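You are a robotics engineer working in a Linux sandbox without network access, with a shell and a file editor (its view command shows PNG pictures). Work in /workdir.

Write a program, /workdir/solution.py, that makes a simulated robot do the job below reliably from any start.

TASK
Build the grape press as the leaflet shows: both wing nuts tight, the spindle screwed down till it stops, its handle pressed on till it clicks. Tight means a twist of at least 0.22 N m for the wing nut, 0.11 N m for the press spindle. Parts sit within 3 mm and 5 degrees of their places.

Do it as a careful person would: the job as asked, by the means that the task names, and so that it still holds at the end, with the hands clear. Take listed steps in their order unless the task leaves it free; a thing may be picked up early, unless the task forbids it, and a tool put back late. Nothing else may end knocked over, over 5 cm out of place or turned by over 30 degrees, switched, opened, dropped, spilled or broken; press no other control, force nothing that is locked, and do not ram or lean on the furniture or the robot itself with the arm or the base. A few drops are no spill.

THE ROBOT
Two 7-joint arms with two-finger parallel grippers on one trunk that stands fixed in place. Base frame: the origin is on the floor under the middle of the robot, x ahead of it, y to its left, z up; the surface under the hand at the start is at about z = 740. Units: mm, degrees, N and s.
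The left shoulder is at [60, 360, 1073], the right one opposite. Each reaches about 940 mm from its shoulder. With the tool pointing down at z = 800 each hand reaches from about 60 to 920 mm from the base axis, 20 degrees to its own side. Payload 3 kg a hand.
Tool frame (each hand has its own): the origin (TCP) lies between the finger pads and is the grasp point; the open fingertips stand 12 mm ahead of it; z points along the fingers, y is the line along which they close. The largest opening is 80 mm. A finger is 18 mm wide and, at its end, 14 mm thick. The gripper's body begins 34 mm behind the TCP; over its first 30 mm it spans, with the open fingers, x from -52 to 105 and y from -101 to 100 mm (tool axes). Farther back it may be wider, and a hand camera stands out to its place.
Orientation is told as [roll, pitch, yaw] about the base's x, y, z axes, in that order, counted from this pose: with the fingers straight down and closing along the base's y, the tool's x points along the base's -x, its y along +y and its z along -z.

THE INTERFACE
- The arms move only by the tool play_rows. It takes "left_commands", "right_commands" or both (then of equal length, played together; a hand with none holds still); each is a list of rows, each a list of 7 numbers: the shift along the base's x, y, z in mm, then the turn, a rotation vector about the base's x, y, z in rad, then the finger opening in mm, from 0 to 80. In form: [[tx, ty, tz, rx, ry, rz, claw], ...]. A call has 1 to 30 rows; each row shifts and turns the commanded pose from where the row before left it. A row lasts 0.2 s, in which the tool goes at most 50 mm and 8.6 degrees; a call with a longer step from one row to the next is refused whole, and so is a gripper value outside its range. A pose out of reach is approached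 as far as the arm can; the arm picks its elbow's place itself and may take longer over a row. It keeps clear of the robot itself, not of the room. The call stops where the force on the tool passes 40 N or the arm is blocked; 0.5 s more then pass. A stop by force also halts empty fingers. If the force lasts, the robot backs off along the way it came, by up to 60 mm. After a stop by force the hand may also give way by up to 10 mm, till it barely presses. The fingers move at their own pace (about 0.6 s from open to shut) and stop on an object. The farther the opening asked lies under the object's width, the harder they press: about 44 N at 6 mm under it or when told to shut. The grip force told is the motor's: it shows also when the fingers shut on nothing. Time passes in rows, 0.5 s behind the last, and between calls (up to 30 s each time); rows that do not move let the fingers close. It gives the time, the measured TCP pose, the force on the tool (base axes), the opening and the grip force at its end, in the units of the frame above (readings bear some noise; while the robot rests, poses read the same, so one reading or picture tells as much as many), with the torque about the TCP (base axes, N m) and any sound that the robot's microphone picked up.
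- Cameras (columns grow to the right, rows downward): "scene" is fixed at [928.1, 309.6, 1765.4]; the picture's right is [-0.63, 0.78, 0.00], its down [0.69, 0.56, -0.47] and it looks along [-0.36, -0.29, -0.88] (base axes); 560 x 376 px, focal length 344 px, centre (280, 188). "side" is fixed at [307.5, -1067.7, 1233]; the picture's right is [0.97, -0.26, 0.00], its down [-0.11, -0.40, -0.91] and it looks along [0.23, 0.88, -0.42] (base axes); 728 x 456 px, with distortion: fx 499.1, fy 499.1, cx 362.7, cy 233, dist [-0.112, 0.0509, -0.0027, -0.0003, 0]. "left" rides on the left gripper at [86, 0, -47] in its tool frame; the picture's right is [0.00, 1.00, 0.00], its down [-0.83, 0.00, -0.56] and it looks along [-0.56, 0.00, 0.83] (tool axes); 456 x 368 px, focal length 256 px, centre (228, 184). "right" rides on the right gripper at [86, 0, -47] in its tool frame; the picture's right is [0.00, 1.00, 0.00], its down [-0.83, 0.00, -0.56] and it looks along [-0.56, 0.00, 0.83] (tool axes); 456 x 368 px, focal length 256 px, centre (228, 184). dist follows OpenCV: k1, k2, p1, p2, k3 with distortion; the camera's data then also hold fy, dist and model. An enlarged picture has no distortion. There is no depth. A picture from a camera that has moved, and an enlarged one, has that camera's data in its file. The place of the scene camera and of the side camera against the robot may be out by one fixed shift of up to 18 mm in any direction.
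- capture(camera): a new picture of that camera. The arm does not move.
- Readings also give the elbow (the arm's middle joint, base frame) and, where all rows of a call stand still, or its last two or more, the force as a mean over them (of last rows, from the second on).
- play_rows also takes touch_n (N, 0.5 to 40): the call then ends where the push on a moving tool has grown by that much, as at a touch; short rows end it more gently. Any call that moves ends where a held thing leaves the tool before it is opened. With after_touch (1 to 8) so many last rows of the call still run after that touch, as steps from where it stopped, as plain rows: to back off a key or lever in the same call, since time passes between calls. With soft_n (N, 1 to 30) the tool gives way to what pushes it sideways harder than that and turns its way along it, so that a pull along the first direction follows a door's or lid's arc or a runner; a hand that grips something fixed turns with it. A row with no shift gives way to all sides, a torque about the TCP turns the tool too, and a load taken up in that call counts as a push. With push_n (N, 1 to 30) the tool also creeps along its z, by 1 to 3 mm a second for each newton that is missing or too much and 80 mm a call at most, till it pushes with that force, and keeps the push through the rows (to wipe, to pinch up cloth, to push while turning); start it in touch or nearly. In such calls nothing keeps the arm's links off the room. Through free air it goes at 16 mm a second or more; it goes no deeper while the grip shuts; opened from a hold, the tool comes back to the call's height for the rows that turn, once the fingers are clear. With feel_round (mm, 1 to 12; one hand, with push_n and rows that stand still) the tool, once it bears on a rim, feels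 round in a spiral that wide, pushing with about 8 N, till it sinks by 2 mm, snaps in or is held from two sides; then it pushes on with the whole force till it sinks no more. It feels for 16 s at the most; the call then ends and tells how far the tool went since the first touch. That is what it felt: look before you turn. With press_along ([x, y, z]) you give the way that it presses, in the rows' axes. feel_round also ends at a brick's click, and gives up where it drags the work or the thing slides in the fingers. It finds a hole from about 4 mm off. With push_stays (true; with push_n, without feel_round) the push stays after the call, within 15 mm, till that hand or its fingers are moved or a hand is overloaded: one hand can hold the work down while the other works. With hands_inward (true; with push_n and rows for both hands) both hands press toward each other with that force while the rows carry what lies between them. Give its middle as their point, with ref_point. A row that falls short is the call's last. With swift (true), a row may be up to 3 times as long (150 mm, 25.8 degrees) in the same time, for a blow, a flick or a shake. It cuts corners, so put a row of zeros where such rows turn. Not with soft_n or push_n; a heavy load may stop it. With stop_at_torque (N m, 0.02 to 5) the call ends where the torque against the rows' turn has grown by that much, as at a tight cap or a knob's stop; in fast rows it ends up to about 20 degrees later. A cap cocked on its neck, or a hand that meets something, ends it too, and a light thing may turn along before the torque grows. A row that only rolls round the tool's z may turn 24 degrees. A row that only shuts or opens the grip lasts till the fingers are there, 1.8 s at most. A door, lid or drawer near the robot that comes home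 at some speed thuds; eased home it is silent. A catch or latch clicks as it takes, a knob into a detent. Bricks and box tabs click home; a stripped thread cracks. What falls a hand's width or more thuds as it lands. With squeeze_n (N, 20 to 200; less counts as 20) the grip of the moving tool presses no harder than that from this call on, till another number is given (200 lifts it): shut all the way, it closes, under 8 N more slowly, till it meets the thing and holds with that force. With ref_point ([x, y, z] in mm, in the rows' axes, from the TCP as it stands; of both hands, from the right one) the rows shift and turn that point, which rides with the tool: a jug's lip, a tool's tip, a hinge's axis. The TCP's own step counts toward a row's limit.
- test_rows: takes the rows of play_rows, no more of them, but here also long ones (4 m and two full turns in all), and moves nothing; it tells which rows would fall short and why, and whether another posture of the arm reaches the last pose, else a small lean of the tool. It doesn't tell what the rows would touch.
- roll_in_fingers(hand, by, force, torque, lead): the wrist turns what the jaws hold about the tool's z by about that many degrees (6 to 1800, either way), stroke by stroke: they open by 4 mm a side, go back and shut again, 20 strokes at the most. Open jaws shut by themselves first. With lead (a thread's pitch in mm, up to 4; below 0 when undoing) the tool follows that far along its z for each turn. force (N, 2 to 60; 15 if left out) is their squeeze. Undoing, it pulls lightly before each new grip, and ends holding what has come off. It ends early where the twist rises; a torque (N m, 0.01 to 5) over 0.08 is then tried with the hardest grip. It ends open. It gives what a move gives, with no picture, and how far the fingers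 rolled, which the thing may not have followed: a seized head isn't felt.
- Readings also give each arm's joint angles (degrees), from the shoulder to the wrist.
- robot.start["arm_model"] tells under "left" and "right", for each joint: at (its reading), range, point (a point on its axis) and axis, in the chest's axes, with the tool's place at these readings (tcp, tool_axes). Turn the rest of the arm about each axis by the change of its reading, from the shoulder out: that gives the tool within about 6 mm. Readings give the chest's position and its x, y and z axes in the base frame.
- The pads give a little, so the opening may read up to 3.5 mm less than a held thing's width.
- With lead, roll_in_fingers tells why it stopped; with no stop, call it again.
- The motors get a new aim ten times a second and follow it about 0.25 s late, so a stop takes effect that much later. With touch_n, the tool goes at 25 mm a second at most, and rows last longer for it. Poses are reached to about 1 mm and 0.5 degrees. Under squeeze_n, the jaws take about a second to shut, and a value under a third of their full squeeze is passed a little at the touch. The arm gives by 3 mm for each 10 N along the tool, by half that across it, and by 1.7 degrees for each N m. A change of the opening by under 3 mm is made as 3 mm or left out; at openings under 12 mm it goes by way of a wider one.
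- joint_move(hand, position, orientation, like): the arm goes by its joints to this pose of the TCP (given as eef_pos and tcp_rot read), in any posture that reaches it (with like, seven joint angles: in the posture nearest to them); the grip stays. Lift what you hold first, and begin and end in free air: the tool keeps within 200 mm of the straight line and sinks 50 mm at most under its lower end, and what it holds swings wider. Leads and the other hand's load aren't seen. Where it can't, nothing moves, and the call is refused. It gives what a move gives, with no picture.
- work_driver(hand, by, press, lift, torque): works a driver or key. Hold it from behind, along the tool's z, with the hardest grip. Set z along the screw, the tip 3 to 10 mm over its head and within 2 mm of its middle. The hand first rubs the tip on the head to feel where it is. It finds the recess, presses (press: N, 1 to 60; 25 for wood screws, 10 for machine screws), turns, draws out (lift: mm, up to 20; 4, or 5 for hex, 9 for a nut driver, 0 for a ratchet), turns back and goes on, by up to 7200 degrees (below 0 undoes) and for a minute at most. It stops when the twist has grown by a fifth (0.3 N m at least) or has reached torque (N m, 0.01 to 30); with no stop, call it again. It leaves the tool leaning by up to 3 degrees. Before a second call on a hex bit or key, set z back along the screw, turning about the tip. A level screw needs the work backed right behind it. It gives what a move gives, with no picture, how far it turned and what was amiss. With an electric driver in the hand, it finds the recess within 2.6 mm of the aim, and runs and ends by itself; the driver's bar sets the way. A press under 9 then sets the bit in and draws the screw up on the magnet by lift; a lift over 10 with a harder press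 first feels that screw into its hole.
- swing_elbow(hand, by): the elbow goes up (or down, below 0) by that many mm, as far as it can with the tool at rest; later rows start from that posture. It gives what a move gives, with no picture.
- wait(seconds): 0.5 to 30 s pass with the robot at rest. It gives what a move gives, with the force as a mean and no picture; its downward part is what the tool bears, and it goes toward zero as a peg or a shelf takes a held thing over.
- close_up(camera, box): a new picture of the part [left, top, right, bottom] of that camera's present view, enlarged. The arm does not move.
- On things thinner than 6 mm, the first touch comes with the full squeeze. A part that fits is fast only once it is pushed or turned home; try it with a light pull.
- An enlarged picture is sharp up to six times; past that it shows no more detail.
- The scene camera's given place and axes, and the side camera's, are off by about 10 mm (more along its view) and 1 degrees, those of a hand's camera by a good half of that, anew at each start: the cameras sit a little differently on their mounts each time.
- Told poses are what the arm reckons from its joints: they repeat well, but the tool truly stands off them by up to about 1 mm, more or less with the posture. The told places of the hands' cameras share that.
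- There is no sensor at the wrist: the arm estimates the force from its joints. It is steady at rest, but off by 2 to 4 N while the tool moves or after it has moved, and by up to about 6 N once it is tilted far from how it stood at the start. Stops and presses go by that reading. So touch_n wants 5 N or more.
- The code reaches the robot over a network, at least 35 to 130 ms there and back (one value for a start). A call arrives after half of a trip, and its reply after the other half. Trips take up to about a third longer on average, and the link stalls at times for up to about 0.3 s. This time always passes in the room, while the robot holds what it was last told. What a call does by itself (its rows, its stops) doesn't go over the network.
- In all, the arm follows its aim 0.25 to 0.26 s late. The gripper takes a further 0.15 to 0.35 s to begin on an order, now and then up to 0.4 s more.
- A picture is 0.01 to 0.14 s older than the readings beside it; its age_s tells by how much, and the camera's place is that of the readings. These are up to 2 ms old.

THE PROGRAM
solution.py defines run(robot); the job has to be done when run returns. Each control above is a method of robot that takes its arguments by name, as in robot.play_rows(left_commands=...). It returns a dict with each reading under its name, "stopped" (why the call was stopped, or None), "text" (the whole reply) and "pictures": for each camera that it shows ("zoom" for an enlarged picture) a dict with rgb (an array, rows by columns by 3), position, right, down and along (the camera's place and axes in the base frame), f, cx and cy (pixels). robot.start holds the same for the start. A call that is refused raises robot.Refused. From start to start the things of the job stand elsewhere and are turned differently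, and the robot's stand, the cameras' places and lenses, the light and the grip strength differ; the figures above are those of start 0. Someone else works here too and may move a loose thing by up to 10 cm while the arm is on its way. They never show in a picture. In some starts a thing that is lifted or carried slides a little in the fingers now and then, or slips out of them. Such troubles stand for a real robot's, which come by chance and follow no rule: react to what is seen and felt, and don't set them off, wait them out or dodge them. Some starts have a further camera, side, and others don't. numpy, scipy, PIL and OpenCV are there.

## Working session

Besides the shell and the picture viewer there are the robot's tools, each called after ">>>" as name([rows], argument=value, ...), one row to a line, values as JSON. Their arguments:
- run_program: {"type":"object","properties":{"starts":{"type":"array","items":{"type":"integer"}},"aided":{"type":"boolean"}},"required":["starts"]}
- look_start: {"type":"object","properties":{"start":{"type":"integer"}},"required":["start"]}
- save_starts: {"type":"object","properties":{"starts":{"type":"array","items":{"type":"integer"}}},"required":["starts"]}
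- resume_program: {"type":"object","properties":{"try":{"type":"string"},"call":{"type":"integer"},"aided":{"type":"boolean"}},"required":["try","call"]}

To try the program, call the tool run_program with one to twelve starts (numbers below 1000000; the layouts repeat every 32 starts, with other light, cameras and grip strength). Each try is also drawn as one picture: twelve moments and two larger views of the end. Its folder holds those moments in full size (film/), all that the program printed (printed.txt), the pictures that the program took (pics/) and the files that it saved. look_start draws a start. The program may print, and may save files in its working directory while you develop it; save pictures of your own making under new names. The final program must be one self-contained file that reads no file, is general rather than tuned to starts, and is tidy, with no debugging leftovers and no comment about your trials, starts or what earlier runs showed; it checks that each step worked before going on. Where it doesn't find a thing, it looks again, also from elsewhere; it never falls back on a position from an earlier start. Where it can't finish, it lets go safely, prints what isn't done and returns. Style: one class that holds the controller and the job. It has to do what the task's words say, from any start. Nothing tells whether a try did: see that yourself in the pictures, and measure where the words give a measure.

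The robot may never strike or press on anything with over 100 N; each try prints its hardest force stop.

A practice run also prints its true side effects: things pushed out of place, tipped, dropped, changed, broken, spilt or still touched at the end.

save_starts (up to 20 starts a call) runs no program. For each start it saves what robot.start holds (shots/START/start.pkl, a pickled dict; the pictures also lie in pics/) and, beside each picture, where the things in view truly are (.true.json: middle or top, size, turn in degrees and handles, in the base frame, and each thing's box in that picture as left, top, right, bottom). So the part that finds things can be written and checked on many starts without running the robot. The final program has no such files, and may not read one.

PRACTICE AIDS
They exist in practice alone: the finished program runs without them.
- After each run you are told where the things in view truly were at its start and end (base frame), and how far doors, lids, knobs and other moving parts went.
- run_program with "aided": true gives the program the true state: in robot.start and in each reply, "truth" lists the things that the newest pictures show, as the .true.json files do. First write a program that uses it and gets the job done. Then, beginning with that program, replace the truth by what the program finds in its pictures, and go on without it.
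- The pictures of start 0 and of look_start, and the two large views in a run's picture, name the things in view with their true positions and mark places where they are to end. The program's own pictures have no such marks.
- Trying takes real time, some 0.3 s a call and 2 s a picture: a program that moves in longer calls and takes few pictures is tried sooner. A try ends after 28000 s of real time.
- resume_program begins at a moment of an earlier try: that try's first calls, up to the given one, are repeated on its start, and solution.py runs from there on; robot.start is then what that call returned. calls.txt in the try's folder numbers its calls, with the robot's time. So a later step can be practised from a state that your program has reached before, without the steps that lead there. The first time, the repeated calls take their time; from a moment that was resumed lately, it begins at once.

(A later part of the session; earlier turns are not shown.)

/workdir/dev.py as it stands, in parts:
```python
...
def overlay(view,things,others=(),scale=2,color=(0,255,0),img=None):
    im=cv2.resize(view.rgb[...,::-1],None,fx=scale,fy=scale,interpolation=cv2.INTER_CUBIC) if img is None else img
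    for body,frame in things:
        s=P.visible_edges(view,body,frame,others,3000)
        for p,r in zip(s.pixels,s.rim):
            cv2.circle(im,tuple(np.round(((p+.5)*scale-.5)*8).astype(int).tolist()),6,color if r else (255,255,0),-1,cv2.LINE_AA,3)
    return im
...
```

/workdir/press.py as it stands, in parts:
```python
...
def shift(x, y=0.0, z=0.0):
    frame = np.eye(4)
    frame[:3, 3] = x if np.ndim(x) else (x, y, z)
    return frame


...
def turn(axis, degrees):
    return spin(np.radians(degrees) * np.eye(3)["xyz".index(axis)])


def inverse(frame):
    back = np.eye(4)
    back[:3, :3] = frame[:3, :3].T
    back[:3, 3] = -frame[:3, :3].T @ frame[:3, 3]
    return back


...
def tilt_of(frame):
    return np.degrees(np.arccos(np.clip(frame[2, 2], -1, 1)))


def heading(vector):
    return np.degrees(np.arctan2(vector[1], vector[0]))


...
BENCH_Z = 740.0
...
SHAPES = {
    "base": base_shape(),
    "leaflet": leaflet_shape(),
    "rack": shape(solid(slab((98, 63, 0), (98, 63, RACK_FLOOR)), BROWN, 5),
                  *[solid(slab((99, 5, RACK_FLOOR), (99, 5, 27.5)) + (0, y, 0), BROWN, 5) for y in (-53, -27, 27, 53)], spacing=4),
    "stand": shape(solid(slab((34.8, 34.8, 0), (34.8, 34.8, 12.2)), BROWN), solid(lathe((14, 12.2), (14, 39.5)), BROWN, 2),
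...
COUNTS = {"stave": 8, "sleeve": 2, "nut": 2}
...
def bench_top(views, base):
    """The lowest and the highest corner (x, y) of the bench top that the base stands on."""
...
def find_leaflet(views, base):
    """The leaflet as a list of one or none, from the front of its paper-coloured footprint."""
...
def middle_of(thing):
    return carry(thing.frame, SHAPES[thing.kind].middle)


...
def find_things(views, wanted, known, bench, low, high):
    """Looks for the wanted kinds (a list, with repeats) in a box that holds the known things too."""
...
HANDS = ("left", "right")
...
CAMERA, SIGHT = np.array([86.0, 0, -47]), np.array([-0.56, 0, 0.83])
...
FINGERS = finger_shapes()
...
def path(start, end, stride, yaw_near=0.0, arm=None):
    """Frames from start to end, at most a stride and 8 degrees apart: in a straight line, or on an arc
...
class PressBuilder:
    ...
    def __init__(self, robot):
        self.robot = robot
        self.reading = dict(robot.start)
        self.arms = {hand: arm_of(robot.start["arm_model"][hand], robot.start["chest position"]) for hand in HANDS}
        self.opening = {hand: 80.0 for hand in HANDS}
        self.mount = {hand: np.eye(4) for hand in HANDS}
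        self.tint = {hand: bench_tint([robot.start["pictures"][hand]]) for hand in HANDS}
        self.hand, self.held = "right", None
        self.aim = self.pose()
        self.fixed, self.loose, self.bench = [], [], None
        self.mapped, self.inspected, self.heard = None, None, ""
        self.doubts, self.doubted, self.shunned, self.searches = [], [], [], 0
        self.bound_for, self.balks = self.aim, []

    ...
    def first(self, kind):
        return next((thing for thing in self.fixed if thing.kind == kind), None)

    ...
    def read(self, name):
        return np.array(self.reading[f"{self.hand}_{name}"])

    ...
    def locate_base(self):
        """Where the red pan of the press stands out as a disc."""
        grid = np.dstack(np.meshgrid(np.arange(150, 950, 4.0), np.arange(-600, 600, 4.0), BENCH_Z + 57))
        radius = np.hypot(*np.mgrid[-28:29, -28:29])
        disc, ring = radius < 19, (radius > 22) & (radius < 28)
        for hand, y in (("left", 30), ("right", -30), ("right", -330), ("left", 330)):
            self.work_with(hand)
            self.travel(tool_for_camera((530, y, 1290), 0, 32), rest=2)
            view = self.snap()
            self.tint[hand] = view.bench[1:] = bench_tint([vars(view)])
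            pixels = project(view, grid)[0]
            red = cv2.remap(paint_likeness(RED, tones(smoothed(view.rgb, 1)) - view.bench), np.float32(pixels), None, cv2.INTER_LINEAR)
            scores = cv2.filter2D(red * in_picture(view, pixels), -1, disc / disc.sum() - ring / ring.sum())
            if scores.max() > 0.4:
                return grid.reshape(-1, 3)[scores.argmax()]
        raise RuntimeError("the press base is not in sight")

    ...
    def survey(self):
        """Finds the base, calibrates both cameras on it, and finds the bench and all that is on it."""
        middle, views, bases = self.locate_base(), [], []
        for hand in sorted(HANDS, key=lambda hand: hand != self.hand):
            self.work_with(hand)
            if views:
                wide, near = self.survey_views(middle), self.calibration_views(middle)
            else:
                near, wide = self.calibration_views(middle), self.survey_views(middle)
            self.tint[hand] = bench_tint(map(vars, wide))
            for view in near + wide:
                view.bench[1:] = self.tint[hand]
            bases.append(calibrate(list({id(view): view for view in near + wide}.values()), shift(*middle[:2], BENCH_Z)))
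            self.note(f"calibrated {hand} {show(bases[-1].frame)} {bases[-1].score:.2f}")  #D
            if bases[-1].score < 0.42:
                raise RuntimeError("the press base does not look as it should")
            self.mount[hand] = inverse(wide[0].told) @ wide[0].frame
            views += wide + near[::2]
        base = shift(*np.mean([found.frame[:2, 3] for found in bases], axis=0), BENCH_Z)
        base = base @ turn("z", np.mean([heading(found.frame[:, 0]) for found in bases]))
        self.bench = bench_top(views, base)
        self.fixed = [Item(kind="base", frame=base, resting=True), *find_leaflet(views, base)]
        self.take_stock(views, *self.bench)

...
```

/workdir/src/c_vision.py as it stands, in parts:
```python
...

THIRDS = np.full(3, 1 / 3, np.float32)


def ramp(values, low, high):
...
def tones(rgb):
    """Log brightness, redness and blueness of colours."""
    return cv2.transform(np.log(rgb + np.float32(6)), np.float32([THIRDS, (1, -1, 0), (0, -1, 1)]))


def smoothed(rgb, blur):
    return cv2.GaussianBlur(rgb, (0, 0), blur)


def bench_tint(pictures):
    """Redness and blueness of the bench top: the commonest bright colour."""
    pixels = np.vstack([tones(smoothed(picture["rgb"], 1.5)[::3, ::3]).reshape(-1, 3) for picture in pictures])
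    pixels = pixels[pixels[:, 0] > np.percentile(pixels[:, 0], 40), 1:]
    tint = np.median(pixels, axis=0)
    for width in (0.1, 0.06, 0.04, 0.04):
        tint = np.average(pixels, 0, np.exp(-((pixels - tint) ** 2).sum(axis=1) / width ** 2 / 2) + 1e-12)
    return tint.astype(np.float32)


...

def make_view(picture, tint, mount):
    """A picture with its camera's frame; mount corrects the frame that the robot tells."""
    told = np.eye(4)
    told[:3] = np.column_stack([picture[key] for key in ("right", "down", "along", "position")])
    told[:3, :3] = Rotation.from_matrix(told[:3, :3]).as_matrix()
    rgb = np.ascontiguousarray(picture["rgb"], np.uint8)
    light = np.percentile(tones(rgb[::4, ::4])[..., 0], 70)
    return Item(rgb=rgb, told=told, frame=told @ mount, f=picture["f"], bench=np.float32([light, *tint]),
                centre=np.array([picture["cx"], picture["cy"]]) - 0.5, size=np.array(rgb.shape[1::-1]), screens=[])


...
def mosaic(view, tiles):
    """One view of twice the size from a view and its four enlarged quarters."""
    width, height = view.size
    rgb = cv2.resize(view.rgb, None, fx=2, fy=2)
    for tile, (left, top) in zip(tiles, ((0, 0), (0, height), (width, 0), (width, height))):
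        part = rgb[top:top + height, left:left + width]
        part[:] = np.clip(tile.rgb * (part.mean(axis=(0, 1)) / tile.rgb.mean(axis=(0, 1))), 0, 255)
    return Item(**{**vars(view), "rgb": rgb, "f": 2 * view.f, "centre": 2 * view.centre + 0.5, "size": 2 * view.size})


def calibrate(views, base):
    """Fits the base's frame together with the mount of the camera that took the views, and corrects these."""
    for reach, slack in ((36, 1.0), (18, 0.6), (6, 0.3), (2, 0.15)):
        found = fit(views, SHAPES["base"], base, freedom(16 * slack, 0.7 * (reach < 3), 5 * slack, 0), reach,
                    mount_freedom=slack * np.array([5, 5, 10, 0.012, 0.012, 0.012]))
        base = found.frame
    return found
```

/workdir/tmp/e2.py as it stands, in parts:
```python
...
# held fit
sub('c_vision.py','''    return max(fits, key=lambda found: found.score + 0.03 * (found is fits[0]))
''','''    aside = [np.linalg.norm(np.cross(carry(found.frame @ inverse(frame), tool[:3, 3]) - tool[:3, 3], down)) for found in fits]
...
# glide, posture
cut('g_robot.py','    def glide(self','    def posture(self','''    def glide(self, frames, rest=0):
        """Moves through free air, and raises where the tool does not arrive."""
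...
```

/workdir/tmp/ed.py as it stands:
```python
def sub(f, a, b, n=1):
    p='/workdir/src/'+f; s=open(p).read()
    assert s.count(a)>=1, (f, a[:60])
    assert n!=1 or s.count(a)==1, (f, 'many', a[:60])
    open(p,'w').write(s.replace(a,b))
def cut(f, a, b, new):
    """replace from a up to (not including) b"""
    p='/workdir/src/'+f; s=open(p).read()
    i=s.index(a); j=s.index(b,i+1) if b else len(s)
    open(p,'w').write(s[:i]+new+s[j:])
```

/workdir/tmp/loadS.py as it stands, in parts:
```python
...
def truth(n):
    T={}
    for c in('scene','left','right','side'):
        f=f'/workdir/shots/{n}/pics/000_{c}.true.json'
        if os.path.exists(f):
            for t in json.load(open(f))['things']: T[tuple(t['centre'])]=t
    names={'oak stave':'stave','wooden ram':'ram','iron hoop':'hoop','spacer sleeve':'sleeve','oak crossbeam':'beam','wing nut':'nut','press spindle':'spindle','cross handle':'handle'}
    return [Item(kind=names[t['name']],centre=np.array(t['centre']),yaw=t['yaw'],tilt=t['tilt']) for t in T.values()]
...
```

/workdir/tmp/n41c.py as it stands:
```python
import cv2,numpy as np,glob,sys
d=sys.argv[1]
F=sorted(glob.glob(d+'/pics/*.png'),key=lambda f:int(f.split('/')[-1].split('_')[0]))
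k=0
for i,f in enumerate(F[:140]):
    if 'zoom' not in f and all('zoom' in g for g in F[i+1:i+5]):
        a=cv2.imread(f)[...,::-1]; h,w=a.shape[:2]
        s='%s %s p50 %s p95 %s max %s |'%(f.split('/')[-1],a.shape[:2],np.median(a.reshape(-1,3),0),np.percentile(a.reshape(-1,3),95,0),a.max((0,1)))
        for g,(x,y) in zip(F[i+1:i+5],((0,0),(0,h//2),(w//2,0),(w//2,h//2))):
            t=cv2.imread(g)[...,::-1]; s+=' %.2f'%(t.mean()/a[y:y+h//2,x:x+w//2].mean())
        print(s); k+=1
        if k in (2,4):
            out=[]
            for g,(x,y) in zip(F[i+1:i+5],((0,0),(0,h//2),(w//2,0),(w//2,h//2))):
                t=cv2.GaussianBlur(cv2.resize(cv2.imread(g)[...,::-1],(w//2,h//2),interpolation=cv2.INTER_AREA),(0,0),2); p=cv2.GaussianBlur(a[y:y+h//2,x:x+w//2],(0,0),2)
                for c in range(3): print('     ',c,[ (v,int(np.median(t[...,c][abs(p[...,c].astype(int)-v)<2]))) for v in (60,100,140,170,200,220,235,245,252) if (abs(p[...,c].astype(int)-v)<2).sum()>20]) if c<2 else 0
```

```bash
cd /workdir; python tmp/n41c.py runs/028_start41 | cut -c1-260 | head -50; head -40 runs/028_start41/log.txt; cat runs/028_start41/pics/010_zoom.json; ls runs/028_start41/state | sort -n | head -3
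```

```text
029_left.png (368, 456) p50 [146.  98.  71.] p95 [231. 206. 165.] max [255 255 250] | 1.07 1.16 1.15 1.18
036_left.png (368, 456) p50 [156. 102.  73.] p95 [251. 227. 187.] max [255 255 255] | 0.97 1.07 1.13 1.13
      0 [(60, 64), (100, 103), (140, 142), (170, 172), (200, 197), (220, 214), (235, 221), (245, 224), (252, 225)]
      1 [(60, 60), (100, 100), (140, 140), (170, 168), (200, 197), (220, 207), (235, 215), (245, 221)]
      0 [(60, 69), (100, 112), (140, 153), (170, 186), (200, 215), (220, 228), (235, 234), (245, 236)]
      1 [(60, 67), (100, 111), (140, 153), (170, 185), (200, 213), (220, 229), (235, 239)]
      0 [(60, 66), (100, 112), (140, 160), (170, 196), (200, 229), (220, 243), (235, 250), (245, 252)]
      1 [(60, 67), (100, 109), (140, 160), (170, 197), (200, 225), (220, 240)]
      0 [(60, 70), (100, 115), (140, 157), (170, 191), (200, 219)]
      1 [(60, 70), (100, 114), (140, 159), (170, 189)]
042_left.png (368, 456) p50 [189. 162. 125.] p95 [250. 230. 200.] max [255 255 255] | 1.02 1.01 1.10 1.15
049_left.png (368, 456) p50 [193. 165. 130.] p95 [231. 207. 171.] max [255 255 255] | 1.03 1.15 1.06 1.17
      0 [(60, 59), (100, 105), (140, 147), (170, 182), (200, 208), (220, 216), (235, 231)]
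      1 [(60, 61), (100, 105), (140, 151), (170, 177), (200, 204), (235, 237)]
      0 [(60, 73), (100, 119), (140, 162), (170, 195), (200, 229), (220, 242), (235, 247)]
      1 [(60, 71), (100, 115), (140, 160), (170, 199), (200, 226)]
      0 [(100, 112), (140, 147), (170, 181), (200, 214), (220, 219)]
      1 [(60, 67), (100, 106), (140, 151), (170, 182), (200, 201)]
      0 [(60, 75), (100, 121), (140, 165), (170, 198), (200, 230), (220, 243)]
      1 [(60, 74), (100, 120), (140, 166), (170, 199), (200, 232)]
057_left.png (368, 456) p50 [189. 159. 121.] p95 [242. 215. 173.] max [255 255 255] | 1.03 1.09 1.06 1.10
064_left.png (368, 456) p50 [174. 148. 116.] p95 [226. 207. 177.] max [255 251 250] | 1.13 1.20 1.11 1.23
072_left.png (368, 456) p50 [154. 131. 102.] p95 [208. 186. 152.] max [255 240 224] | 1.18 1.25 1.14 1.27
079_left.png (368, 456) p50 [170. 145. 111.] p95 [230. 209. 177.] max [255 255 255] | 1.12 1.15 1.25 1.26
086_left.png (368, 456) p50 [159. 120.  86.] p95 [234. 209. 171.] max [255 255 255] | 1.03 1.25 1.08 1.16
093_left.png (368, 456) p50 [139.  90.  64.] p95 [221. 196. 157.] max [255 255 252] | 1.11 1.20 1.14 1.20
104_right.png (368, 456) p50 [188. 136.  96.] p95 [255. 243. 189.] max [255 255 255] | 1.13 1.10 1.05 1.12
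111_right.png (368, 456) p50 [212. 180. 138.] p95 [255. 241. 186.] max [255 255 255] | 1.15 1.13 1.19 1.13
118_right.png (368, 456) p50 [225. 195. 151.] p95 [255. 234. 183.] max [255 255 255] | 1.02 1.21 1.09 1.13
126_right.png (368, 456) p50 [229. 198. 150.] p95 [255. 237. 186.] max [255 255 255] | 1.12 1.11 1.14 1.09
133_right.png (368, 456) p50 [220. 192. 146.] p95 [252. 221. 172.] max [255 255 255] | 1.15 1.19 1.20 1.19
141_right.png (368, 456) p50 [235. 205. 155.] p95 [255. 247. 192.] max [255 255 255] | 1.05 1.09 1.01 1.07
148_right.png (368, 456) p50 [210. 182. 139.] p95 [251. 224. 178.] max [255 255 255] | 1.13 1.23 1.19 1.20
154_right.png (368, 456) p50 [222. 191. 148.] p95 [255. 231. 181.] max [255 255 255] | 1.12 1.14 1.18 1.13
161_right.png (368, 456) p50 [183. 145. 106.] p95 [255. 226. 176.] max [255 255 255] | 1.25 1.14 1.20 1.15
167_right.png (368, 456) p50 [173. 142. 101.] p95 [250. 221. 174.] max [255 255 255] | 1.17 1.23 1.26 1.21
195_right.png (368, 456) p50 [217. 182. 131.] p95 [255. 255. 211.] max [255 255 255] | 1.00 1.11 1.08 1.10
201_right.png (368, 456) p50 [197. 167. 127.] p95 [255. 232. 181.] max [255 255 255] | 1.21 1.20 1.27 1.18
208_right.png (368, 456) p50 [215. 186. 141.] p95 [255. 225. 176.] max [255 255 255] | 1.09 1.25 1.19 1.19
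86 75 calibrated left (637.0 -1.6 740.8 y-0.1 t0.0) 0.67
171 150 calibrated right (637.2 -0.9 740.4 y-0.0 t0.0) 0.74
171 150 found stave (734.2 127.3 740.0 y11.6 t0.0) 0.69 
171 150 found stave (795.1 -40.9 740.0 y164.6 t0.0) 0.74 
171 150 found stave (493.1 50.8 740.0 y-17.7 t0.0) 0.74 
171 150 found beam (455.2 -306.9 740.0 y78.4 t0.0) 0.76 
171 150 found stave (670.4 403.6 740.0 y-83.5 t0.0) 0.72 
171 150 found stave (756.3 316.4 740.0 y144.2 t0.0) 0.72 
171 150 found stave (430.2 279.9 740.0 y-135.3 t0.0) 0.72 
171 150 found stave (454.3 331.9 740.0 y-143.4 t0.0) 0.69 
171 150 found stave (586.4 422.7 740.0 y16.9 t0.0) 0.72 
171 150 found ram (722.1 213.8 740.0 y0.0 t0.0) 0.60 
171 150 found sleeve (744.5 19.6 740.0 y-0.0 t0.0) 0.52 
171 150 found sleeve (612.0 -270.9 740.0 y0.0 t0.0) 0.49 
171 150 found handle (536.6 -443.7 740.9 y-88.1 t0.8) 0.76 free
171 150 found hoop (813.5 -247.9 740.0 y145.9 t0.0) 0.75 
171 150 found stand (667.1 -385.9 741.4 y180.0 t0.1) 0.67 free
171 150 found rack (567.2 279.8 740.0 y89.9 t0.0) 0.50 
171 150 found spindle (741.8 -135.1 746.6 y-127.2 t83.4) 0.44 
297 270 plan stave (734.2 127.3 740.0 y11.6 t0.0) left lean 0 slide [0. 0. 0.] w14 /0 to (590.9 -20.4 782.0 y112.5 t0.0) cost 0
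300 287 confirm stave 0.65 d[-0.1 0.2 0.0|0.0 0.0 -0.0] far 0.65 d[-0.1 0.2 0.0|0.0 0.0 -0.0]
307 296 hold stave 0.75 len 274 d[-0.0 0.4 -0.4|-0.1 -0.1 -0.0] gap 14.1
312 303 hold stave 0.82 len 273 d[-0.3 -0.4 -0.2|0.2 -0.3 -0.0] gap 14.1
313 303 seat base 0.74 len 1391 d[-0.4 -0.1 0.7|0.0 0.0 -0.1]
315 306 put stave d[0.6 -0.3 -0.4|-0.0 0.2 -0.3] F [-2.4  2.9  4.8]
320 310 seated stave 0.71 len 230 d[-0.3 -0.1 0.3|0.1 0.0 -0.2]
320 310 MOUNTED stave
320 310 plan sleeve (744.5 19.6 740.0 y-0.0 t0.0) right lean 0 slide [0. 0. 0.] w23 /0 to (551.1 -222.3 740.0 y0.0 t0.0) cost 17
328 333 confirm sleeve 0.71 d[0.5 1.1 -0.0|0.0 0.0 -0.2] far 0.70 d[0.6 1.1 -0.0|0.0 0.0 -3.5]
335 344 hold sleeve 0.69 len 139 d[-0.4 -0.1 -0.3|-0.0 0.6 0.0] gap 20.7
341 354 hold sleeve 0.61 len 140 d[-0.2 0.1 0.3|-0.0 0.0 0.0] gap 20.7
347 360 confirm sleeve 0.68 d[-0.1 0.2 0.0|0.0 0.0 -0.3] far 0.69 d[-0.1 0.2 0.0|0.0 0.0 -2.6]
347 360 plan stave (493.1 50.8 740.0 y-17.7 t0.0) right lean 0 slide [0. 0. 0.] w14 /0 to (683.3 17.9 782.0 y112.5 t0.0) cost 3
350 368 confirm stave 0.72 d[0.0 0.8 0.0|-0.0 0.0 0.1] far 0.72 d[0.0 0.8 0.0|-0.0 0.0 0.2]
357 378 hold stave 0.83 len 227 d[0.4 0.0 0.0|-0.1 0.1 0.0] gap 14.1
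363 387 hold stave 0.74 len 227 d[0.8 -0.3 0.3|-0.0 0.3 0.0] gap 14.1
364 387 seat base 0.77 len 1380 d[0.3 0.3 0.1|0.0 0.0 -0.0]
366 390 put stave d[0.0 0.3 -0.3|0.1 -0.2 -0.3] F [-1.1  0.   6.6]
371 394 seated stave 0.62 len 229 d[0.5 0.2 0.4|-0.2 -0.0 -0.1]
371 394 MOUNTED stave
{"position": [576.7, -107.3, 1104.6], "right": [-0.8547, 0.519, 0.0005], "down": [0.4738, 0.7798, 0.4092], "along": [0.2121, 0.3501, -0.9124], "f": 713.4, "cx": 228.0, "cy": 209.3, "age_s": 0.048}171.pkl
297.pkl
320.pkl
```

```bash
cd /workdir; cat > tmp/clip.py <<'E'
import cv2,numpy as np,glob,sys
for d in sorted(glob.glob('/workdir/runs/02[3-8]_*')):
    F=sorted(glob.glob(d+'/pics/*.png'),key=lambda f:int(f.split('/')[-1].split('_')[0]))[4:150]
    hand=None; R={}
    for f in F:
        z='zoom' in f
        if not z: hand='left' if 'left' in f.split('/')[-1] else 'right'
        a=cv2.imread(f)[::4,::4,::-1]
        R.setdefault((hand,z),[]).append((a>=253).mean((0,1)))
    print(d.split('/')[-1],' | '.join('%s%s %s'%(k[0][0],'z' if k[1] else ' ',(np.mean(v,0)*100).round().astype(int)) for k,v in sorted(R.items()) if k[0]))
E
python tmp/clip.py
```

```text
Traceback (most recent call last):
  File "/workdir/tmp/clip.py", line 10, in <module>
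    print(d.split('/')[-1],' | '.join('%s%s %s'%(k[0][0],'z' if k[1] else ' ',(np.mean(v,0)*100).round().astype(int)) for k,v in sorted(R.items()) if k[0]))
                                                                                                                                 ~~~~~~^^^^^^^^^^^
TypeError: '<' not supported between instances of 'str' and 'NoneType'
```

```bash
cd /workdir; sed -i 's/hand=None/hand=""/' tmp/clip.py; python tmp/clip.py
```

```text
023_start25 r  [0 0 0] | rz [0 0 0]
024_start25 r  [0 0 0]
025_start11 l  [0 0 0] | lz [0 0 0] | r  [0 0 0] | rz [2 0 0]
025_start19 l  [0 0 0] | lz [0 0 0] | r  [0 0 0] | rz [0 0 0]
025_start9 l  [6 0 0] | lz [13  4  0] | r  [0 0 0] | rz [0 0 0]
026_start32 l  [0 0 0] | lz [1 0 0] | r  [0 0 0] | rz [0 0 0]
026_start33 l  [0 0 0] | lz [0 0 0] | r  [0 0 0] | rz [14  1  0]
026_start34 l  [1 0 0] | lz [3 0 0] | r  [0 0 0] | rz [3 0 0]
026_start35 l  [0 0 0] | lz [0 0 0] | r  [0 0 0] | rz [2 0 0]
026_start36 l  [0 0 0] | lz [2 0 0] | r  [0 0 0] | rz [1 0 0]
026_start37 l  [0 0 0] | lz [2 0 0] | r  [0 0 0] | rz [0 0 0]
026_start38 l  [0 0 0] | lz [16  3  0] | r  [0 0 0] | rz [0 0 0]
026_start39 l  [1 0 0] | lz [4 0 0] | r  [0 0 0] | rz [0 0 0]
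027_start33 
028_start40 l  [0 0 0] | lz [0 0 0] | r  [0 0 0] | rz [0 0 0]
028_start41 l  [2 0 0] | lz [2 0 0] | r  [15  1  0] | rz [39 17  1]
028_start42 l  [0 0 0] | lz [1 0 0] | r  [0 0 0] | rz [1 0 0]
028_start43 l  [2 0 0] | lz [12  1  0] | r  [0 0 0] | rz [0 0 0]
028_start44 l  [0 0 0] | lz [0 0 0] | r  [0 0 0] | rz [0 0 0]
028_start45 l  [0 0 0] | lz [0 0 0] | r  [0 0 0] | rz [0 0 0]
028_start46 l  [0 0 0] | lz [0 0 0] | r  [0 0 0] | rz [0 0 0]
028_start47 l  [0 0 0] | lz [0 0 0] | r  [0 0 0] | rz [0 0 0]
```

```bash
cd /workdir; cat > tmp/e1.py <<'E'
from ed import *
cut('c_vision.py','def bench_tint','    tint = np.median','''def bench_tint(pictures):
    """Redness and blueness of the bench top: the commonest bright colour that is not burnt out."""
    pixels = np.vstack([tones(smoothed(rgb, 1.5))[cv2.dilate(rgb.max(axis=2), np.ones((3, 3))) < BURNT][::9] for rgb in pictures])
    pixels = pixels[pixels[:, 0] > np.percentile(pixels[:, 0], 40), 1:]
''')
sub('c_vision.py','THIRDS = np.full(3, 1 / 3, np.float32)\n','THIRDS = np.full(3, 1 / 3, np.float32)\nBURNT = 252\n')
sub('c_vision.py','def make_view(','''def restored(rgb, tint):
    """A picture whose burnt-out red and green are filled in as they would be on the bench top."""
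    red, green, blue = cv2.split(np.float32(rgb))
    green = np.maximum(green, (green >= BURNT) * np.minimum(blue, 222) * np.exp(-tint[1]))
    red = np.maximum(red, (red >= BURNT) * green * np.exp(tint[0]))
    return np.uint16(np.dstack([red, green, blue]))


def make_view(''')
sub('c_vision.py','''    rgb = np.ascontiguousarray(picture["rgb"], np.uint8)
''','''    raw = np.ascontiguousarray(picture["rgb"], np.uint8)
    rgb = restored(raw, tint)
''')
sub('c_vision.py','Item(rgb=rgb, told=told,','Item(raw=raw, rgb=rgb, told=told,')
sub('c_vision.py','part[:] = np.clip(tile.rgb * (part.mean(axis=(0, 1)) / tile.rgb.mean(axis=(0, 1))), 0, 255)','part[:] = tile.rgb * (part.mean(axis=(0, 1)) / tile.rgb.mean(axis=(0, 1)))')
sub('g_robot.py','bench_tint([robot.start["pictures"][hand]])','bench_tint([robot.start["pictures"][hand]["rgb"]])')
sub('g_robot.py','bench_tint([vars(view)])','bench_tint([view.raw])')
sub('g_robot.py','bench_tint(map(vars, wide))','bench_tint([view.raw for view in wide])')
E
cp -r src /workdir/tmp/src_028; cp press.py tmp/press028.py; cd tmp; python e1.py; cd ..
sed -i 's/im=cv2.resize(view.rgb\[...,::-1\],None/im=cv2.resize(np.uint8(np.minimum(view.rgb[...,::-1],255)),None/' dev.py
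cat > tmp/replay.py <<'E'
"""replay.py RUN...: the first survey again, from the saved pictures"""
from loadS import *
import glob
OLD='-old' in sys.argv
if OLD: from press028 import *
ALL=[k for k in SHAPES if k not in('base','leaflet') for _ in range(COUNTS.get(k,1))]
CAM=np.eye(4); CAM[:3,:3]=Rotation.from_matrix(np.array([[0,1,0],[-.83,0,-.56],[-.56,0,.83]]).T).as_matrix(); CAM[:3,3]=CAMERA
def pic(f):
    d=json.load(open(f[:-3]+'json')); d['rgb']=cv2.imread(f)[...,::-1].copy(); return d
def survey(run):
    d='/workdir/runs/'+run; L=open(d+'/log.txt').read().split('\n'); cal=[l for l in L if 'calibrated' in l]; last=int(cal[1].split()[0])
    mid=[float(x) for x in cal[0].split('(')[1].split()[:2]]
    F=[f for f in sorted(glob.glob(d+'/pics/*.png'),key=lambda f:int(f.split('/')[-1].split('_')[0])) if 0<int(f.split('/')[-1].split('_')[0])<=last]
    G=[]
    for f in F:
        k=f.split('_')[-1][:-4]
        if k=='zoom': G[-1][1].append(f)
        else: G.append((k,[f]))
    out=[];bases=[]; mounts={}
    for hand in HANDS:
        t0=pic(f'{d}/pics/000_{hand}.png'); tint=bench_tint([t0] if OLD else [t0['rgb']]); near=[];wide=[]; first=tint
        for h,fs in G:
            if h!=hand: continue
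            V=[make_view(pic(f),tint,np.eye(4)) for f in fs]; tool=V[0].told@inverse(CAM)
            for v in V: v.screens=[(FINGERS[s],tool@shift(0,s*40,0)) for s in(-1,1)]
            if len(V)==5: wide.append(mosaic(V[0],V[1:]))
            elif len(V)==2: near+=V
        tint=bench_tint(map(vars,wide)) if OLD else bench_tint([v.raw for v in wide])
        for v in near+wide: v.bench[1:]=tint
        r=calibrate(near+wide,shift(*mid,740)); bases.append(r); out+=wide+near[::2]
        print(' ',hand,first.round(3),tint.round(3),'%.2f'%r.score,end='')
    print()
    B=shift(*np.mean([b.frame[:2,3] for b in bases],0),740)@turn('z',np.mean([heading(b.frame[:,0]) for b in bases]))
    return out,B
if __name__=='__main__':
  for run in [a for a in sys.argv[1:] if a[0]!='-']:
    V,B=survey(run); n=int(run.split('start')[1]); t=time.time()
    T=truth(n) if os.path.exists(f'/workdir/shots/{n}') else []
    known=[Item(kind='base',frame=B)]; bench=b=bench_top(V,B)
    L=find_leaflet(V,B); known+=L
    F=find_things(V,ALL,known,bench,np.r_[b.min(0),BENCH_Z],np.r_[b.max(0),BENCH_Z+112])
    s=''.join('le:%.2f'%l.score for l in L); left=list(ALL)
    for f in F:
        left.remove(f.kind); c=[x for x in T if x.kind==f.kind]
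        m=middle_of(f); x=min(c,key=lambda x:np.linalg.norm(x.centre-m),default=None)
        e=np.linalg.norm(x.centre-m) if x else 0; dt=abs(min(tilt_of(f.frame),180-tilt_of(f.frame))-x.tilt) if x else 0
        s+=' [%s%s %.2f e%.1f t%d/%d]'%(f.kind,'' if f.resting else '*',f.score,e,tilt_of(f.frame),x.tilt) if e>2.5 or dt>4 else ' %s:%.2f'%(f.kind[:2],f.score) if f.kind!='stave' or f.score<.55 else ''
    print(run,'%.0fs'%(time.time()-t),(b-B[:2,3]).round().ravel(),s,'MISSING %s'%left if left else '',flush=True)
E
python -c "import dev"; ls shots | tr '\n' ' '; cd tmp; export OMP_NUM_THREADS=1; (python replay.py -old 028_start41 028_start43 > o1.txt 2>&1 &) ; python replay.py 028_start41 028_start43; sleep 5; cat o1.txt
```

```text
0 1 10 11 12 13 14 15 16 17 18 19 2 20 21 22 23 24 25 26 27 28 29 3 30 31 4 5 6 7 8 9   left [ 0.144 -0.245] [ 0.146 -0.244] 0.67  right [ 0.141 -0.274] [ 0.141 -0.271] 0.72
028_start41 29s [-236. -596.  454.  598.] le:0.62 be:0.55 ra:0.59 sl:0.51 sl:0.42 ha:0.68 ho:0.81 st:0.56 ra:0.49 sp:0.52 nu:0.70 nu:0.65 
  left [ 0.149 -0.194] [ 0.188 -0.266] 0.54  right [ 0.171 -0.264] [ 0.17  -0.254] 0.67
028_start43 32s [-242. -602.  448.  598.] le:0.63 st:0.54 st:0.45 st:0.48 st:0.50 st:0.53 be:0.54 ra:0.50 ha:0.65 sl:0.38 sl:0.35 ho:0.65 st:0.48 ra:0.46 sp:0.29 nu:0.59 nu:0.46 
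  left [ 0.142 -0.242] [ 0.147 -0.245] 0.67  right [ 0.104 -0.266] [ 0.102 -0.265] 0.77
028_start41 26s [-236. -596.  448.  598.] le:0.67 be:0.75 ra:0.60 sl:0.51 sl:0.49 ha:0.72 ho:0.75 st:0.68 ra:0.50 MISSING ['nut', 'nut', 'spindle']
  left [ 0.15  -0.195] [ 0.191 -0.263] 0.55  right [ 0.171 -0.264] [ 0.17  -0.253] 0.67
028_start43 31s [-242. -602.  442.  598.] le:0.62 st:0.47 ra:0.50 be:0.56 ha:0.65 sl:0.37 sl:0.35 ho:0.65 st:0.49 ra:0.47 sp:0.29 nu:0.59 nu:0.46 
```

```bash
cd /workdir; python - <<'E'
import cv2,numpy as np,glob
def L(run,calls): 
    return np.hstack([cv2.imread(sorted(glob.glob(f'runs/{run}/pics/*.png'),key=lambda f:int(f.split('/')[-1].split('_')[0]))[c]) for c in calls])
cv2.imwrite('tmp/m.png',np.vstack([L('028_start43',[20,22,40]),L('028_start43',[75,77,100]),L('028_start41',[75,77,100])]))
E
```

```text
(no output)
```

View /workdir/tmp/m.png

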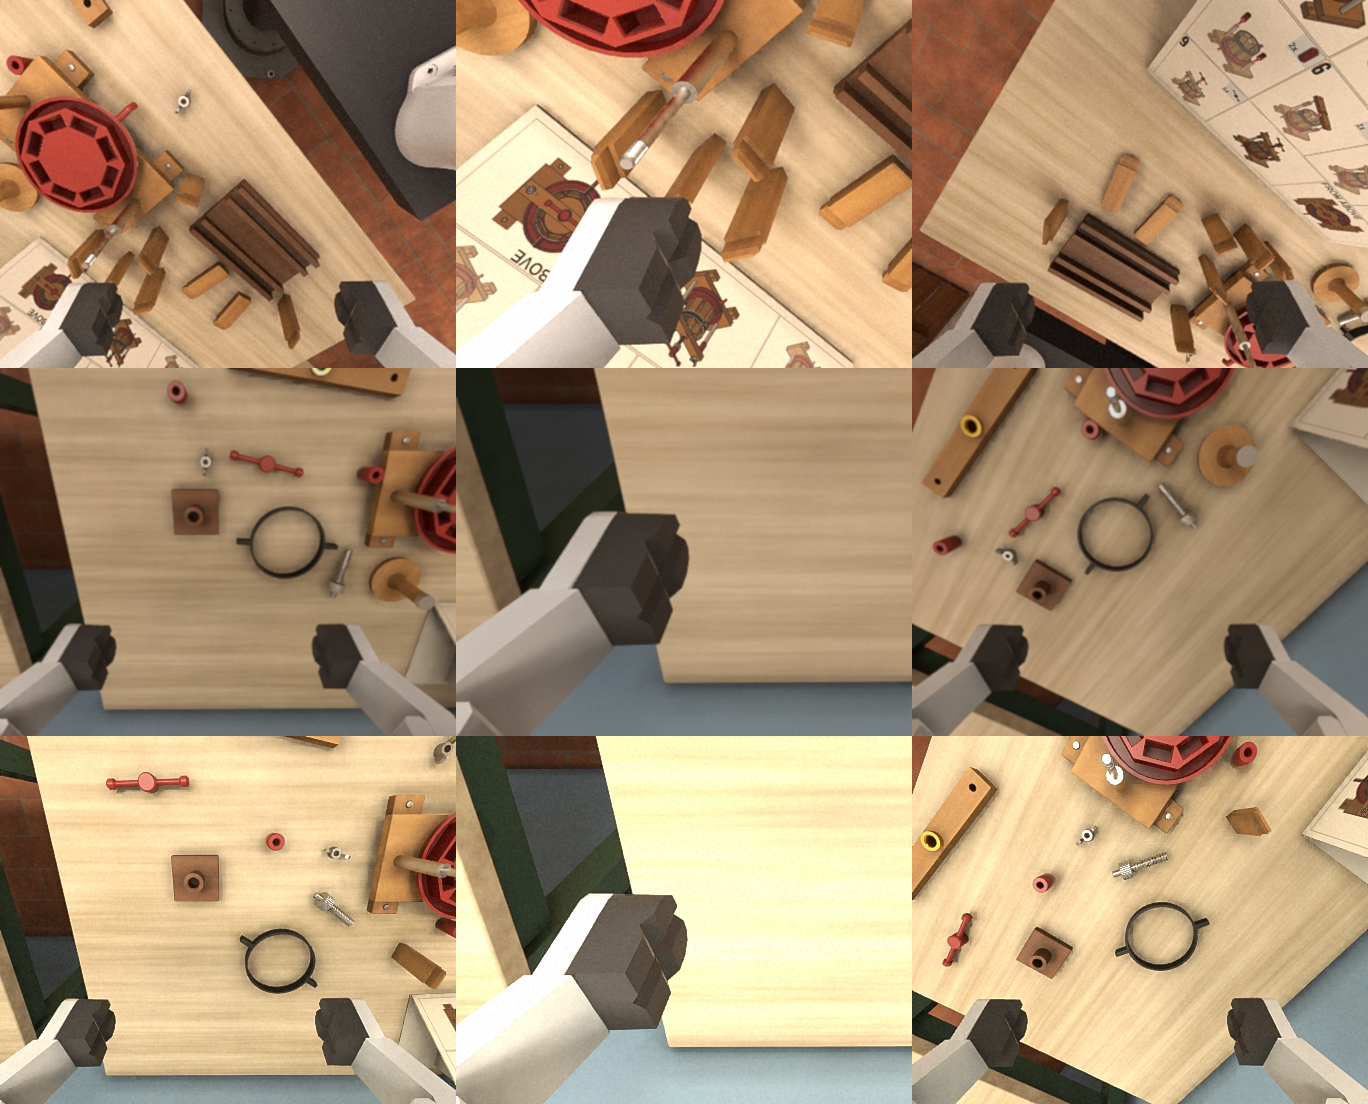

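```bash
cd /workdir; cat > tmp/e1.py <<'E'
from ed import *
cut('c_vision.py','def restored','def make_view','''def restored(rgb, tint):
    """A picture with its burnt-out channels filled in: green as on the bench top, and red by how yellow the rest is."""
    red, green, blue = cv2.split(np.float32(rgb))
    as_bench = np.minimum(blue, 222) * np.exp(-tint[1])
    green = np.maximum(green, (green >= BURNT) * as_bench)
    red = np.maximum(red, (red >= BURNT) * green * np.exp(tint[0]) * np.clip((green + 6) / (as_bench + 6), 0.5, 1.6) ** 0.7)
    return np.uint16(np.dstack([red, green, blue]))


''')
E
cd tmp; python e1.py; export OMP_NUM_THREADS=1; (python replay.py 026_start38 026_start33 025_start9 > o1.txt 2>&1 &) ; python replay.py 028_start41 028_start43;  python replay.py -old 026_start38 026_start33 025_start9;  cat o1.txt
```

```text
  left [ 0.144 -0.245] [ 0.146 -0.244] 0.67  right [ 0.141 -0.274] [ 0.141 -0.271] 0.73
028_start41 32s [-236. -596.  454.  598.] le:0.65 be:0.61 ra:0.59 sl:0.51 sl:0.42 ha:0.67 ho:0.81 st:0.56 ra:0.50 sp:0.52 nu:0.70 nu:0.65 
  left [ 0.149 -0.194] [ 0.188 -0.266] 0.54  right [ 0.171 -0.264] [ 0.17  -0.254] 0.67
028_start43 33s [-242. -602.  448.  598.] le:0.64 st:0.54 st:0.44 st:0.47 st:0.49 st:0.53 st:0.55 be:0.63 ra:0.50 ha:0.65 sl:0.38 sl:0.35 ho:0.65 st:0.48 ra:0.44 sp:0.29 nu:0.59 nu:0.45 
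  left [ 0.116 -0.158] [ 0.167 -0.251] 0.63  right [ 0.134 -0.243] [ 0.134 -0.238] 0.68
026_start38 34s [-236. -596.  448.  598.] le:0.66 be:0.67 ra:0.59 ha:0.72 sl:0.54 sl:0.43 ho:0.70 st:0.57 ra:0.48 sp:0.49 nu:0.69 nu:0.69 
  left [ 0.168 -0.304] [ 0.168 -0.295] 0.60  right [ 0.148 -0.274] [ 0.146 -0.262] 0.72
026_start33 33s [-236. -596.  454.  598.] le:0.68 be:0.70 ra:0.55 sl:0.46 sl:0.48 ha:0.70 ho:0.76 st:0.57 ra:0.43 sp:0.49 nu:0.63 nu:0.65 
  left [ 0.132 -0.246] [ 0.133 -0.245] 0.60  right [ 0.135 -0.207] [ 0.132 -0.2  ] 0.69
025_start9 31s [-242. -602.  454.  598.] le:0.65 be:0.65 ra:0.57 sl:0.49 sl:0.38 ha:0.66 ho:0.69 st:0.51 ra:0.44 sp:0.44 nu:0.64 nu:0.59 
  left [ 0.117 -0.159] [ 0.164 -0.251] 0.60  right [ 0.134 -0.243] [ 0.134 -0.24 ] 0.68
026_start38 34s [-236. -596.  454.  598.] le:0.67 be:0.66 ra:0.58 ha:0.72 sl:0.55 sl:0.43 ho:0.70 st:0.56 ra:0.42 sp:0.50 nu:0.69 nu:0.69 
  left [ 0.168 -0.304] [ 0.169 -0.299] 0.60  right [ 0.148 -0.274] [ 0.147 -0.263] 0.72
026_start33 33s [-236. -596.  454.  598.] le:0.69 be:0.65 ra:0.55 sl:0.46 sl:0.48 ha:0.70 ho:0.76 st:0.54 ra:0.43 sp:0.50 nu:0.65 nu:0.62 
  left [ 0.134 -0.248] [ 0.133 -0.246] 0.59  right [ 0.135 -0.207] [ 0.133 -0.201] 0.69
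025_start9 33s [-242. -602.  454.  598.] le:0.64 be:0.64 ra:0.52 sl:0.47 sl:0.38 ha:0.66 ho:0.69 st:0.51 ra:0.40 sp:0.44 nu:0.63 nu:0.58 
```

```bash
cd /workdir; grep -n "nut" runs/028_start43/log.txt | cut -c1-190 | head -50; grep -h "put nut\|seated nut" runs/02[68]_*/log.txt | cut -d' ' -f3- | paste - - | cut -c1-170 | head -40
```

```text
20:168 146 found nut (332.1 87.4 740.0 y14.9 t0.0) 0.46 
21:168 146 found nut (443.3 -317.8 738.8 y-6.1 t0.7) 0.63 free
183:842 1140 plan nut (443.3 -317.8 738.8 y-6.1 t0.7) left lean 1 slide [0. 0. 0.] w18 /0 to (486.4 -47.6 916.5 y-150.0 t0.0) cost 11
184:855 1168 inspect nut 0.73 (443.3 -317.8 738.8 y-6.1 t0.7) -> (443.4 -317.8 740.0 y-6.2 t0.0) 3 
185:855 1168 plan nut (332.1 87.4 740.0 y14.9 t0.0) right lean 8 slide [0. 0. 0.] w18 /8 to (486.5 148.4 916.5 y-150.0 t0.0) cost 10
186:859 1177 confirm nut 0.66 d[-0.3 0.8 0.0|0.0 0.0 0.2] far 0.66 d[-0.3 0.8 0.0|0.0 0.0 0.1]
187:866 1186 hold nut 0.74 len 124 d[0.1 0.2 0.5|-0.0 -0.1 1.3] gap 15.0
188:872 1196 hold nut 0.58 len 121 d[-0.2 0.2 -0.2|-0.0 0.1 0.3] gap 15.0
190:876 1199 put nut d[0.3 0.6 4.2|-0.1 -0.2 0.1] F [-1.4 -0.9  2.5]
191:877 1200 put nut d[0.3 -0.0 -0.6|-0.2 -0.2 0.0] F [-2.5 -4.   7.6]
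192:883 1206 seated nut 0.73 len 149 d[0.6 -0.7 -1.0|0.0 -0.0 0.0]
193:883 1206 MOUNTED nut
194:886 1209 height nut 0.69 d[0.2 -0.5 -1.1|0.0 0.0 0.1] over 6.9 first 0.69
198:944 1323 height nut 0.54 d[-0.1 0.3 0.8|0.0 0.0 -147.2] over 0.8 first 0.29
199:944 1323 plan nut (443.4 -317.8 740.0 y-6.2 t0.0) left lean 0 slide [0. 0. 0.] w18 /0 to (486.4 -47.6 916.5 y-150.0 t0.0) cost 12
200:952 1348 confirm nut 0.29 d[0.6 0.5 0.0|-0.0 0.0 -3.7] far 0.70 d[3.2 1.0 0.0|0.0 0.0 0.5]
201:964 1374 inspect nut 0.69 (443.4 -317.8 740.0 y-6.2 t0.0) -> (443.2 -318.0 740.0 y173.8 t0.0) 3 
202:964 1374 plan nut (443.2 -318.0 740.0 y173.8 t0.0) left lean 0 slide [0. 0. 0.] w18 /0 to (486.4 -47.6 916.5 y-150.0 t0.0) cost 12
203:971 1394 confirm nut 0.18 d[-0.3 -0.1 0.0|0.0 0.0 0.7] far 0.76 d[-0.8 2.8 0.0|0.0 0.0 0.2]
204:984 1422 inspect nut 0.67 (443.2 -318.0 740.0 y173.8 t0.0) -> (443.4 -317.7 740.0 y-6.2 t0.0) 3 
205:984 1422 plan nut (443.4 -317.7 740.0 y-6.2 t0.0) left lean 0 slide [0. 0. 0.] w18 /0 to (486.4 -47.6 916.5 y-150.0 t0.0) cost 12
206:992 1444 confirm nut 0.29 d[0.4 0.5 -0.0|-0.0 -0.0 -3.6] far 0.70 d[3.2 0.9 -0.0|0.0 0.0 0.5]
207:998 1452 hold nut 0.69 len 133 d[-1.3 -0.0 -2.1|0.0 0.3 2.2] gap 15.0
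208:1004 1460 hold nut 0.46 len 136 d[-0.2 -0.1 -0.4|0.0 0.1 0.4] gap 15.0
210:1008 1463 put nut d[-0.2 -0.3 4.3|-0.1 -0.2 -0.1] F [ 0.7  1.  -2.6]
211:1009 1464 put nut d[0.4 -0.1 1.2|0.0 -0.2 0.0] F [-0.7  2.4  7.9]
212:1015 1470 seated nut 0.64 len 147 d[0.6 0.9 2.9|-0.2 -0.1 -0.1]
213:1027 1485 inspect nut 0.63 (486.4 -47.6 916.5 y160.4 t0.0) -> (486.5 -47.2 920.2 y160.4 t0.6) 3 free
214:1027 1485 plan nut (486.5 -47.2 920.2 y160.4 t0.6) left lean 1 slide [0. 0. 0.] w38 /0 to (486.4 -47.6 916.5 y90.0 t0.0) cost 1
215:1031 1491 confirm nut 0.45 d[0.8 0.3 -0.9|0.2 -0.1 -0.1] far 0.44 d[0.8 -0.1 -1.3|0.2 -0.2 -0.1]
216:1034 1496 TROUBLE the nut has caught on something @move_part>move_part
218:1075 1536 found nut (487.2 -48.2 915.7 y148.1 t0.2) 0.63 free
219:1075 1536 MOUNTED nut
220:1079 1548 height nut 0.72 d[-0.0 -0.5 -0.4|0.0 0.0 -0.1] over 6.8 first 0.72
224:1140 1671 height nut 0.69 d[-0.0 -0.5 -0.4|0.0 0.0 32.8] over -0.4 first 0.36
put nut d[0.6 -0.3 3.7|-0.2 -0.3 0.2] F [-3.3 -0.4 11.5]	seated nut 0.78 len 167 d[0.1 0.9 0.0|-0.0 0.0 -0.1]
put nut d[0.2 -0.3 -0.2|-0.1 0.1 -0.5] F [-3.  -2.  10.2]	seated nut 0.78 len 165 d[-0.4 0.4 -0.3|-0.0 -0.0 0.0]
put nut d[-0.1 -1.0 0.2|0.1 -0.1 -0.3] F [-3.3 -3.2  8.9]	seated nut 0.76 len 166 d[-0.0 -0.3 -0.6|0.0 0.0 0.0]
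put nut d[0.4 -0.2 -0.8|0.1 0.2 -0.3] F [0.4 2.9 4.3]	seated nut 0.67 len 167 d[0.0 0.1 0.0|-0.1 0.1 0.1]
put nut d[0.2 0.0 -0.4|-0.2 -0.4 0.2] F [ 0.7 -0.9  4.6]	seated nut 0.76 len 167 d[-0.7 0.0 -1.3|-0.0 -0.1 0.1]
put nut d[0.4 -0.4 -1.3|0.1 -0.1 -0.1] F [ 2.5 -3.5  1. ]	seated nut 0.65 len 166 d[-0.1 -0.1 -0.7|0.0 -0.1 -0.1]
put nut d[0.3 -0.0 -1.0|0.0 -0.2 0.2] F [ 1.4 -0.3  3.5]	seated nut 0.76 len 155 d[0.1 0.2 -0.3|0.1 0.1 0.1]
put nut d[0.1 -0.3 -0.6|-0.1 -0.1 -0.1] F [ 0.  -1.8  6.2]	seated nut 0.78 len 166 d[0.0 -0.4 -1.0|0.1 0.0 -0.0]
put nut d[0.8 0.2 2.9|0.1 0.1 -0.3] F [-0.7  0.1  1. ]	put nut d[1.5 0.1 3.0|0.1 0.0 -0.3] F [-1.5 -0.7  8.4]
put nut d[0.0 0.0 -0.6|-0.0 -0.1 0.0] F [-0.3  0.6  4.9]	seated nut 0.75 len 166 d[-0.3 -0.1 -0.6|-0.0 -0.1 -0.0]
put nut d[-0.5 -0.2 -0.8|-0.0 -0.0 0.0] F [0.2 1.7 4.3]	seated nut 0.77 len 166 d[0.0 -0.2 -0.4|0.1 -0.1 0.1]
put nut d[0.3 -0.2 -0.3|0.3 -0.1 -0.0] F [ 0.4 -0.5  7.9]	seated nut 0.78 len 169 d[0.3 -0.5 -0.2|-0.0 0.0 0.0]
put nut d[-0.5 -0.3 -0.8|-0.0 0.1 -0.2] F [-0.3  0.7 -0.6]	seated nut 0.75 len 169 d[0.5 0.1 -0.5|-0.0 0.0 -0.0]
put nut d[0.3 0.6 4.2|-0.1 -0.2 0.1] F [-1.4 -0.9  2.5]	put nut d[0.3 -0.0 -0.6|-0.2 -0.2 0.0] F [-2.5 -4.   7.6]
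seated nut 0.73 len 149 d[0.6 -0.7 -1.0|0.0 -0.0 0.0]	put nut d[-0.2 -0.3 4.3|-0.1 -0.2 -0.1] F [ 0.7  1.  -2.6]
put nut d[0.4 -0.1 1.2|0.0 -0.2 0.0] F [-0.7  2.4  7.9]	seated nut 0.64 len 147 d[0.6 0.9 2.9|-0.2 -0.1 -0.1]
put nut d[0.2 -0.3 -0.3|0.2 -0.0 0.2] F [-0.6 -2.2  8. ]	seated nut 0.82 len 166 d[-0.2 0.4 -0.3|0.0 0.0 0.0]
put nut d[0.2 -0.1 -0.2|0.1 -0.0 0.4] F [-0.5 -0.3  6.1]	seated nut 0.66 len 167 d[-0.2 0.5 -0.4|0.0 -0.0 0.0]
put nut d[0.1 -0.1 -0.3|0.2 -0.0 -0.1] F [-2.4 -2.9  5.9]	seated nut 0.72 len 169 d[0.1 -0.3 0.5|0.0 -0.0 0.0]
put nut d[0.4 -0.2 -0.6|-0.0 -0.1 -0.0] F [-1.2 -1.6 -1.1]	seated nut 0.70 len 169 d[0.1 -0.2 0.4|-0.0 -0.0 0.0]
put nut d[-0.4 -0.5 -0.7|-0.1 -0.2 0.1] F [-1.2 -1.4  0.7]	seated nut 0.60 len 169 d[-0.8 0.1 0.5|-0.0 0.0 -0.0]
put nut d[-0.1 -0.2 -0.6|0.0 0.1 -0.1] F [ 1.1 -0.1  3.6]	seated nut 0.59 len 165 d[0.2 0.1 0.1|0.1 0.0 -0.1]
put nut d[-0.4 -0.5 -0.9|-0.2 0.2 -0.1] F [-0.7  2.2  5.1]	seated nut 0.64 len 169 d[-0.8 0.5 0.2|0.1 0.0 0.1]
put nut d[-0.4 0.2 -0.9|-0.0 -0.1 0.3] F [-1.8  0.2  4.8]	seated nut 0.63 len 149 d[-0.2 0.4 -0.3|0.0 -0.0 -0.2]
```

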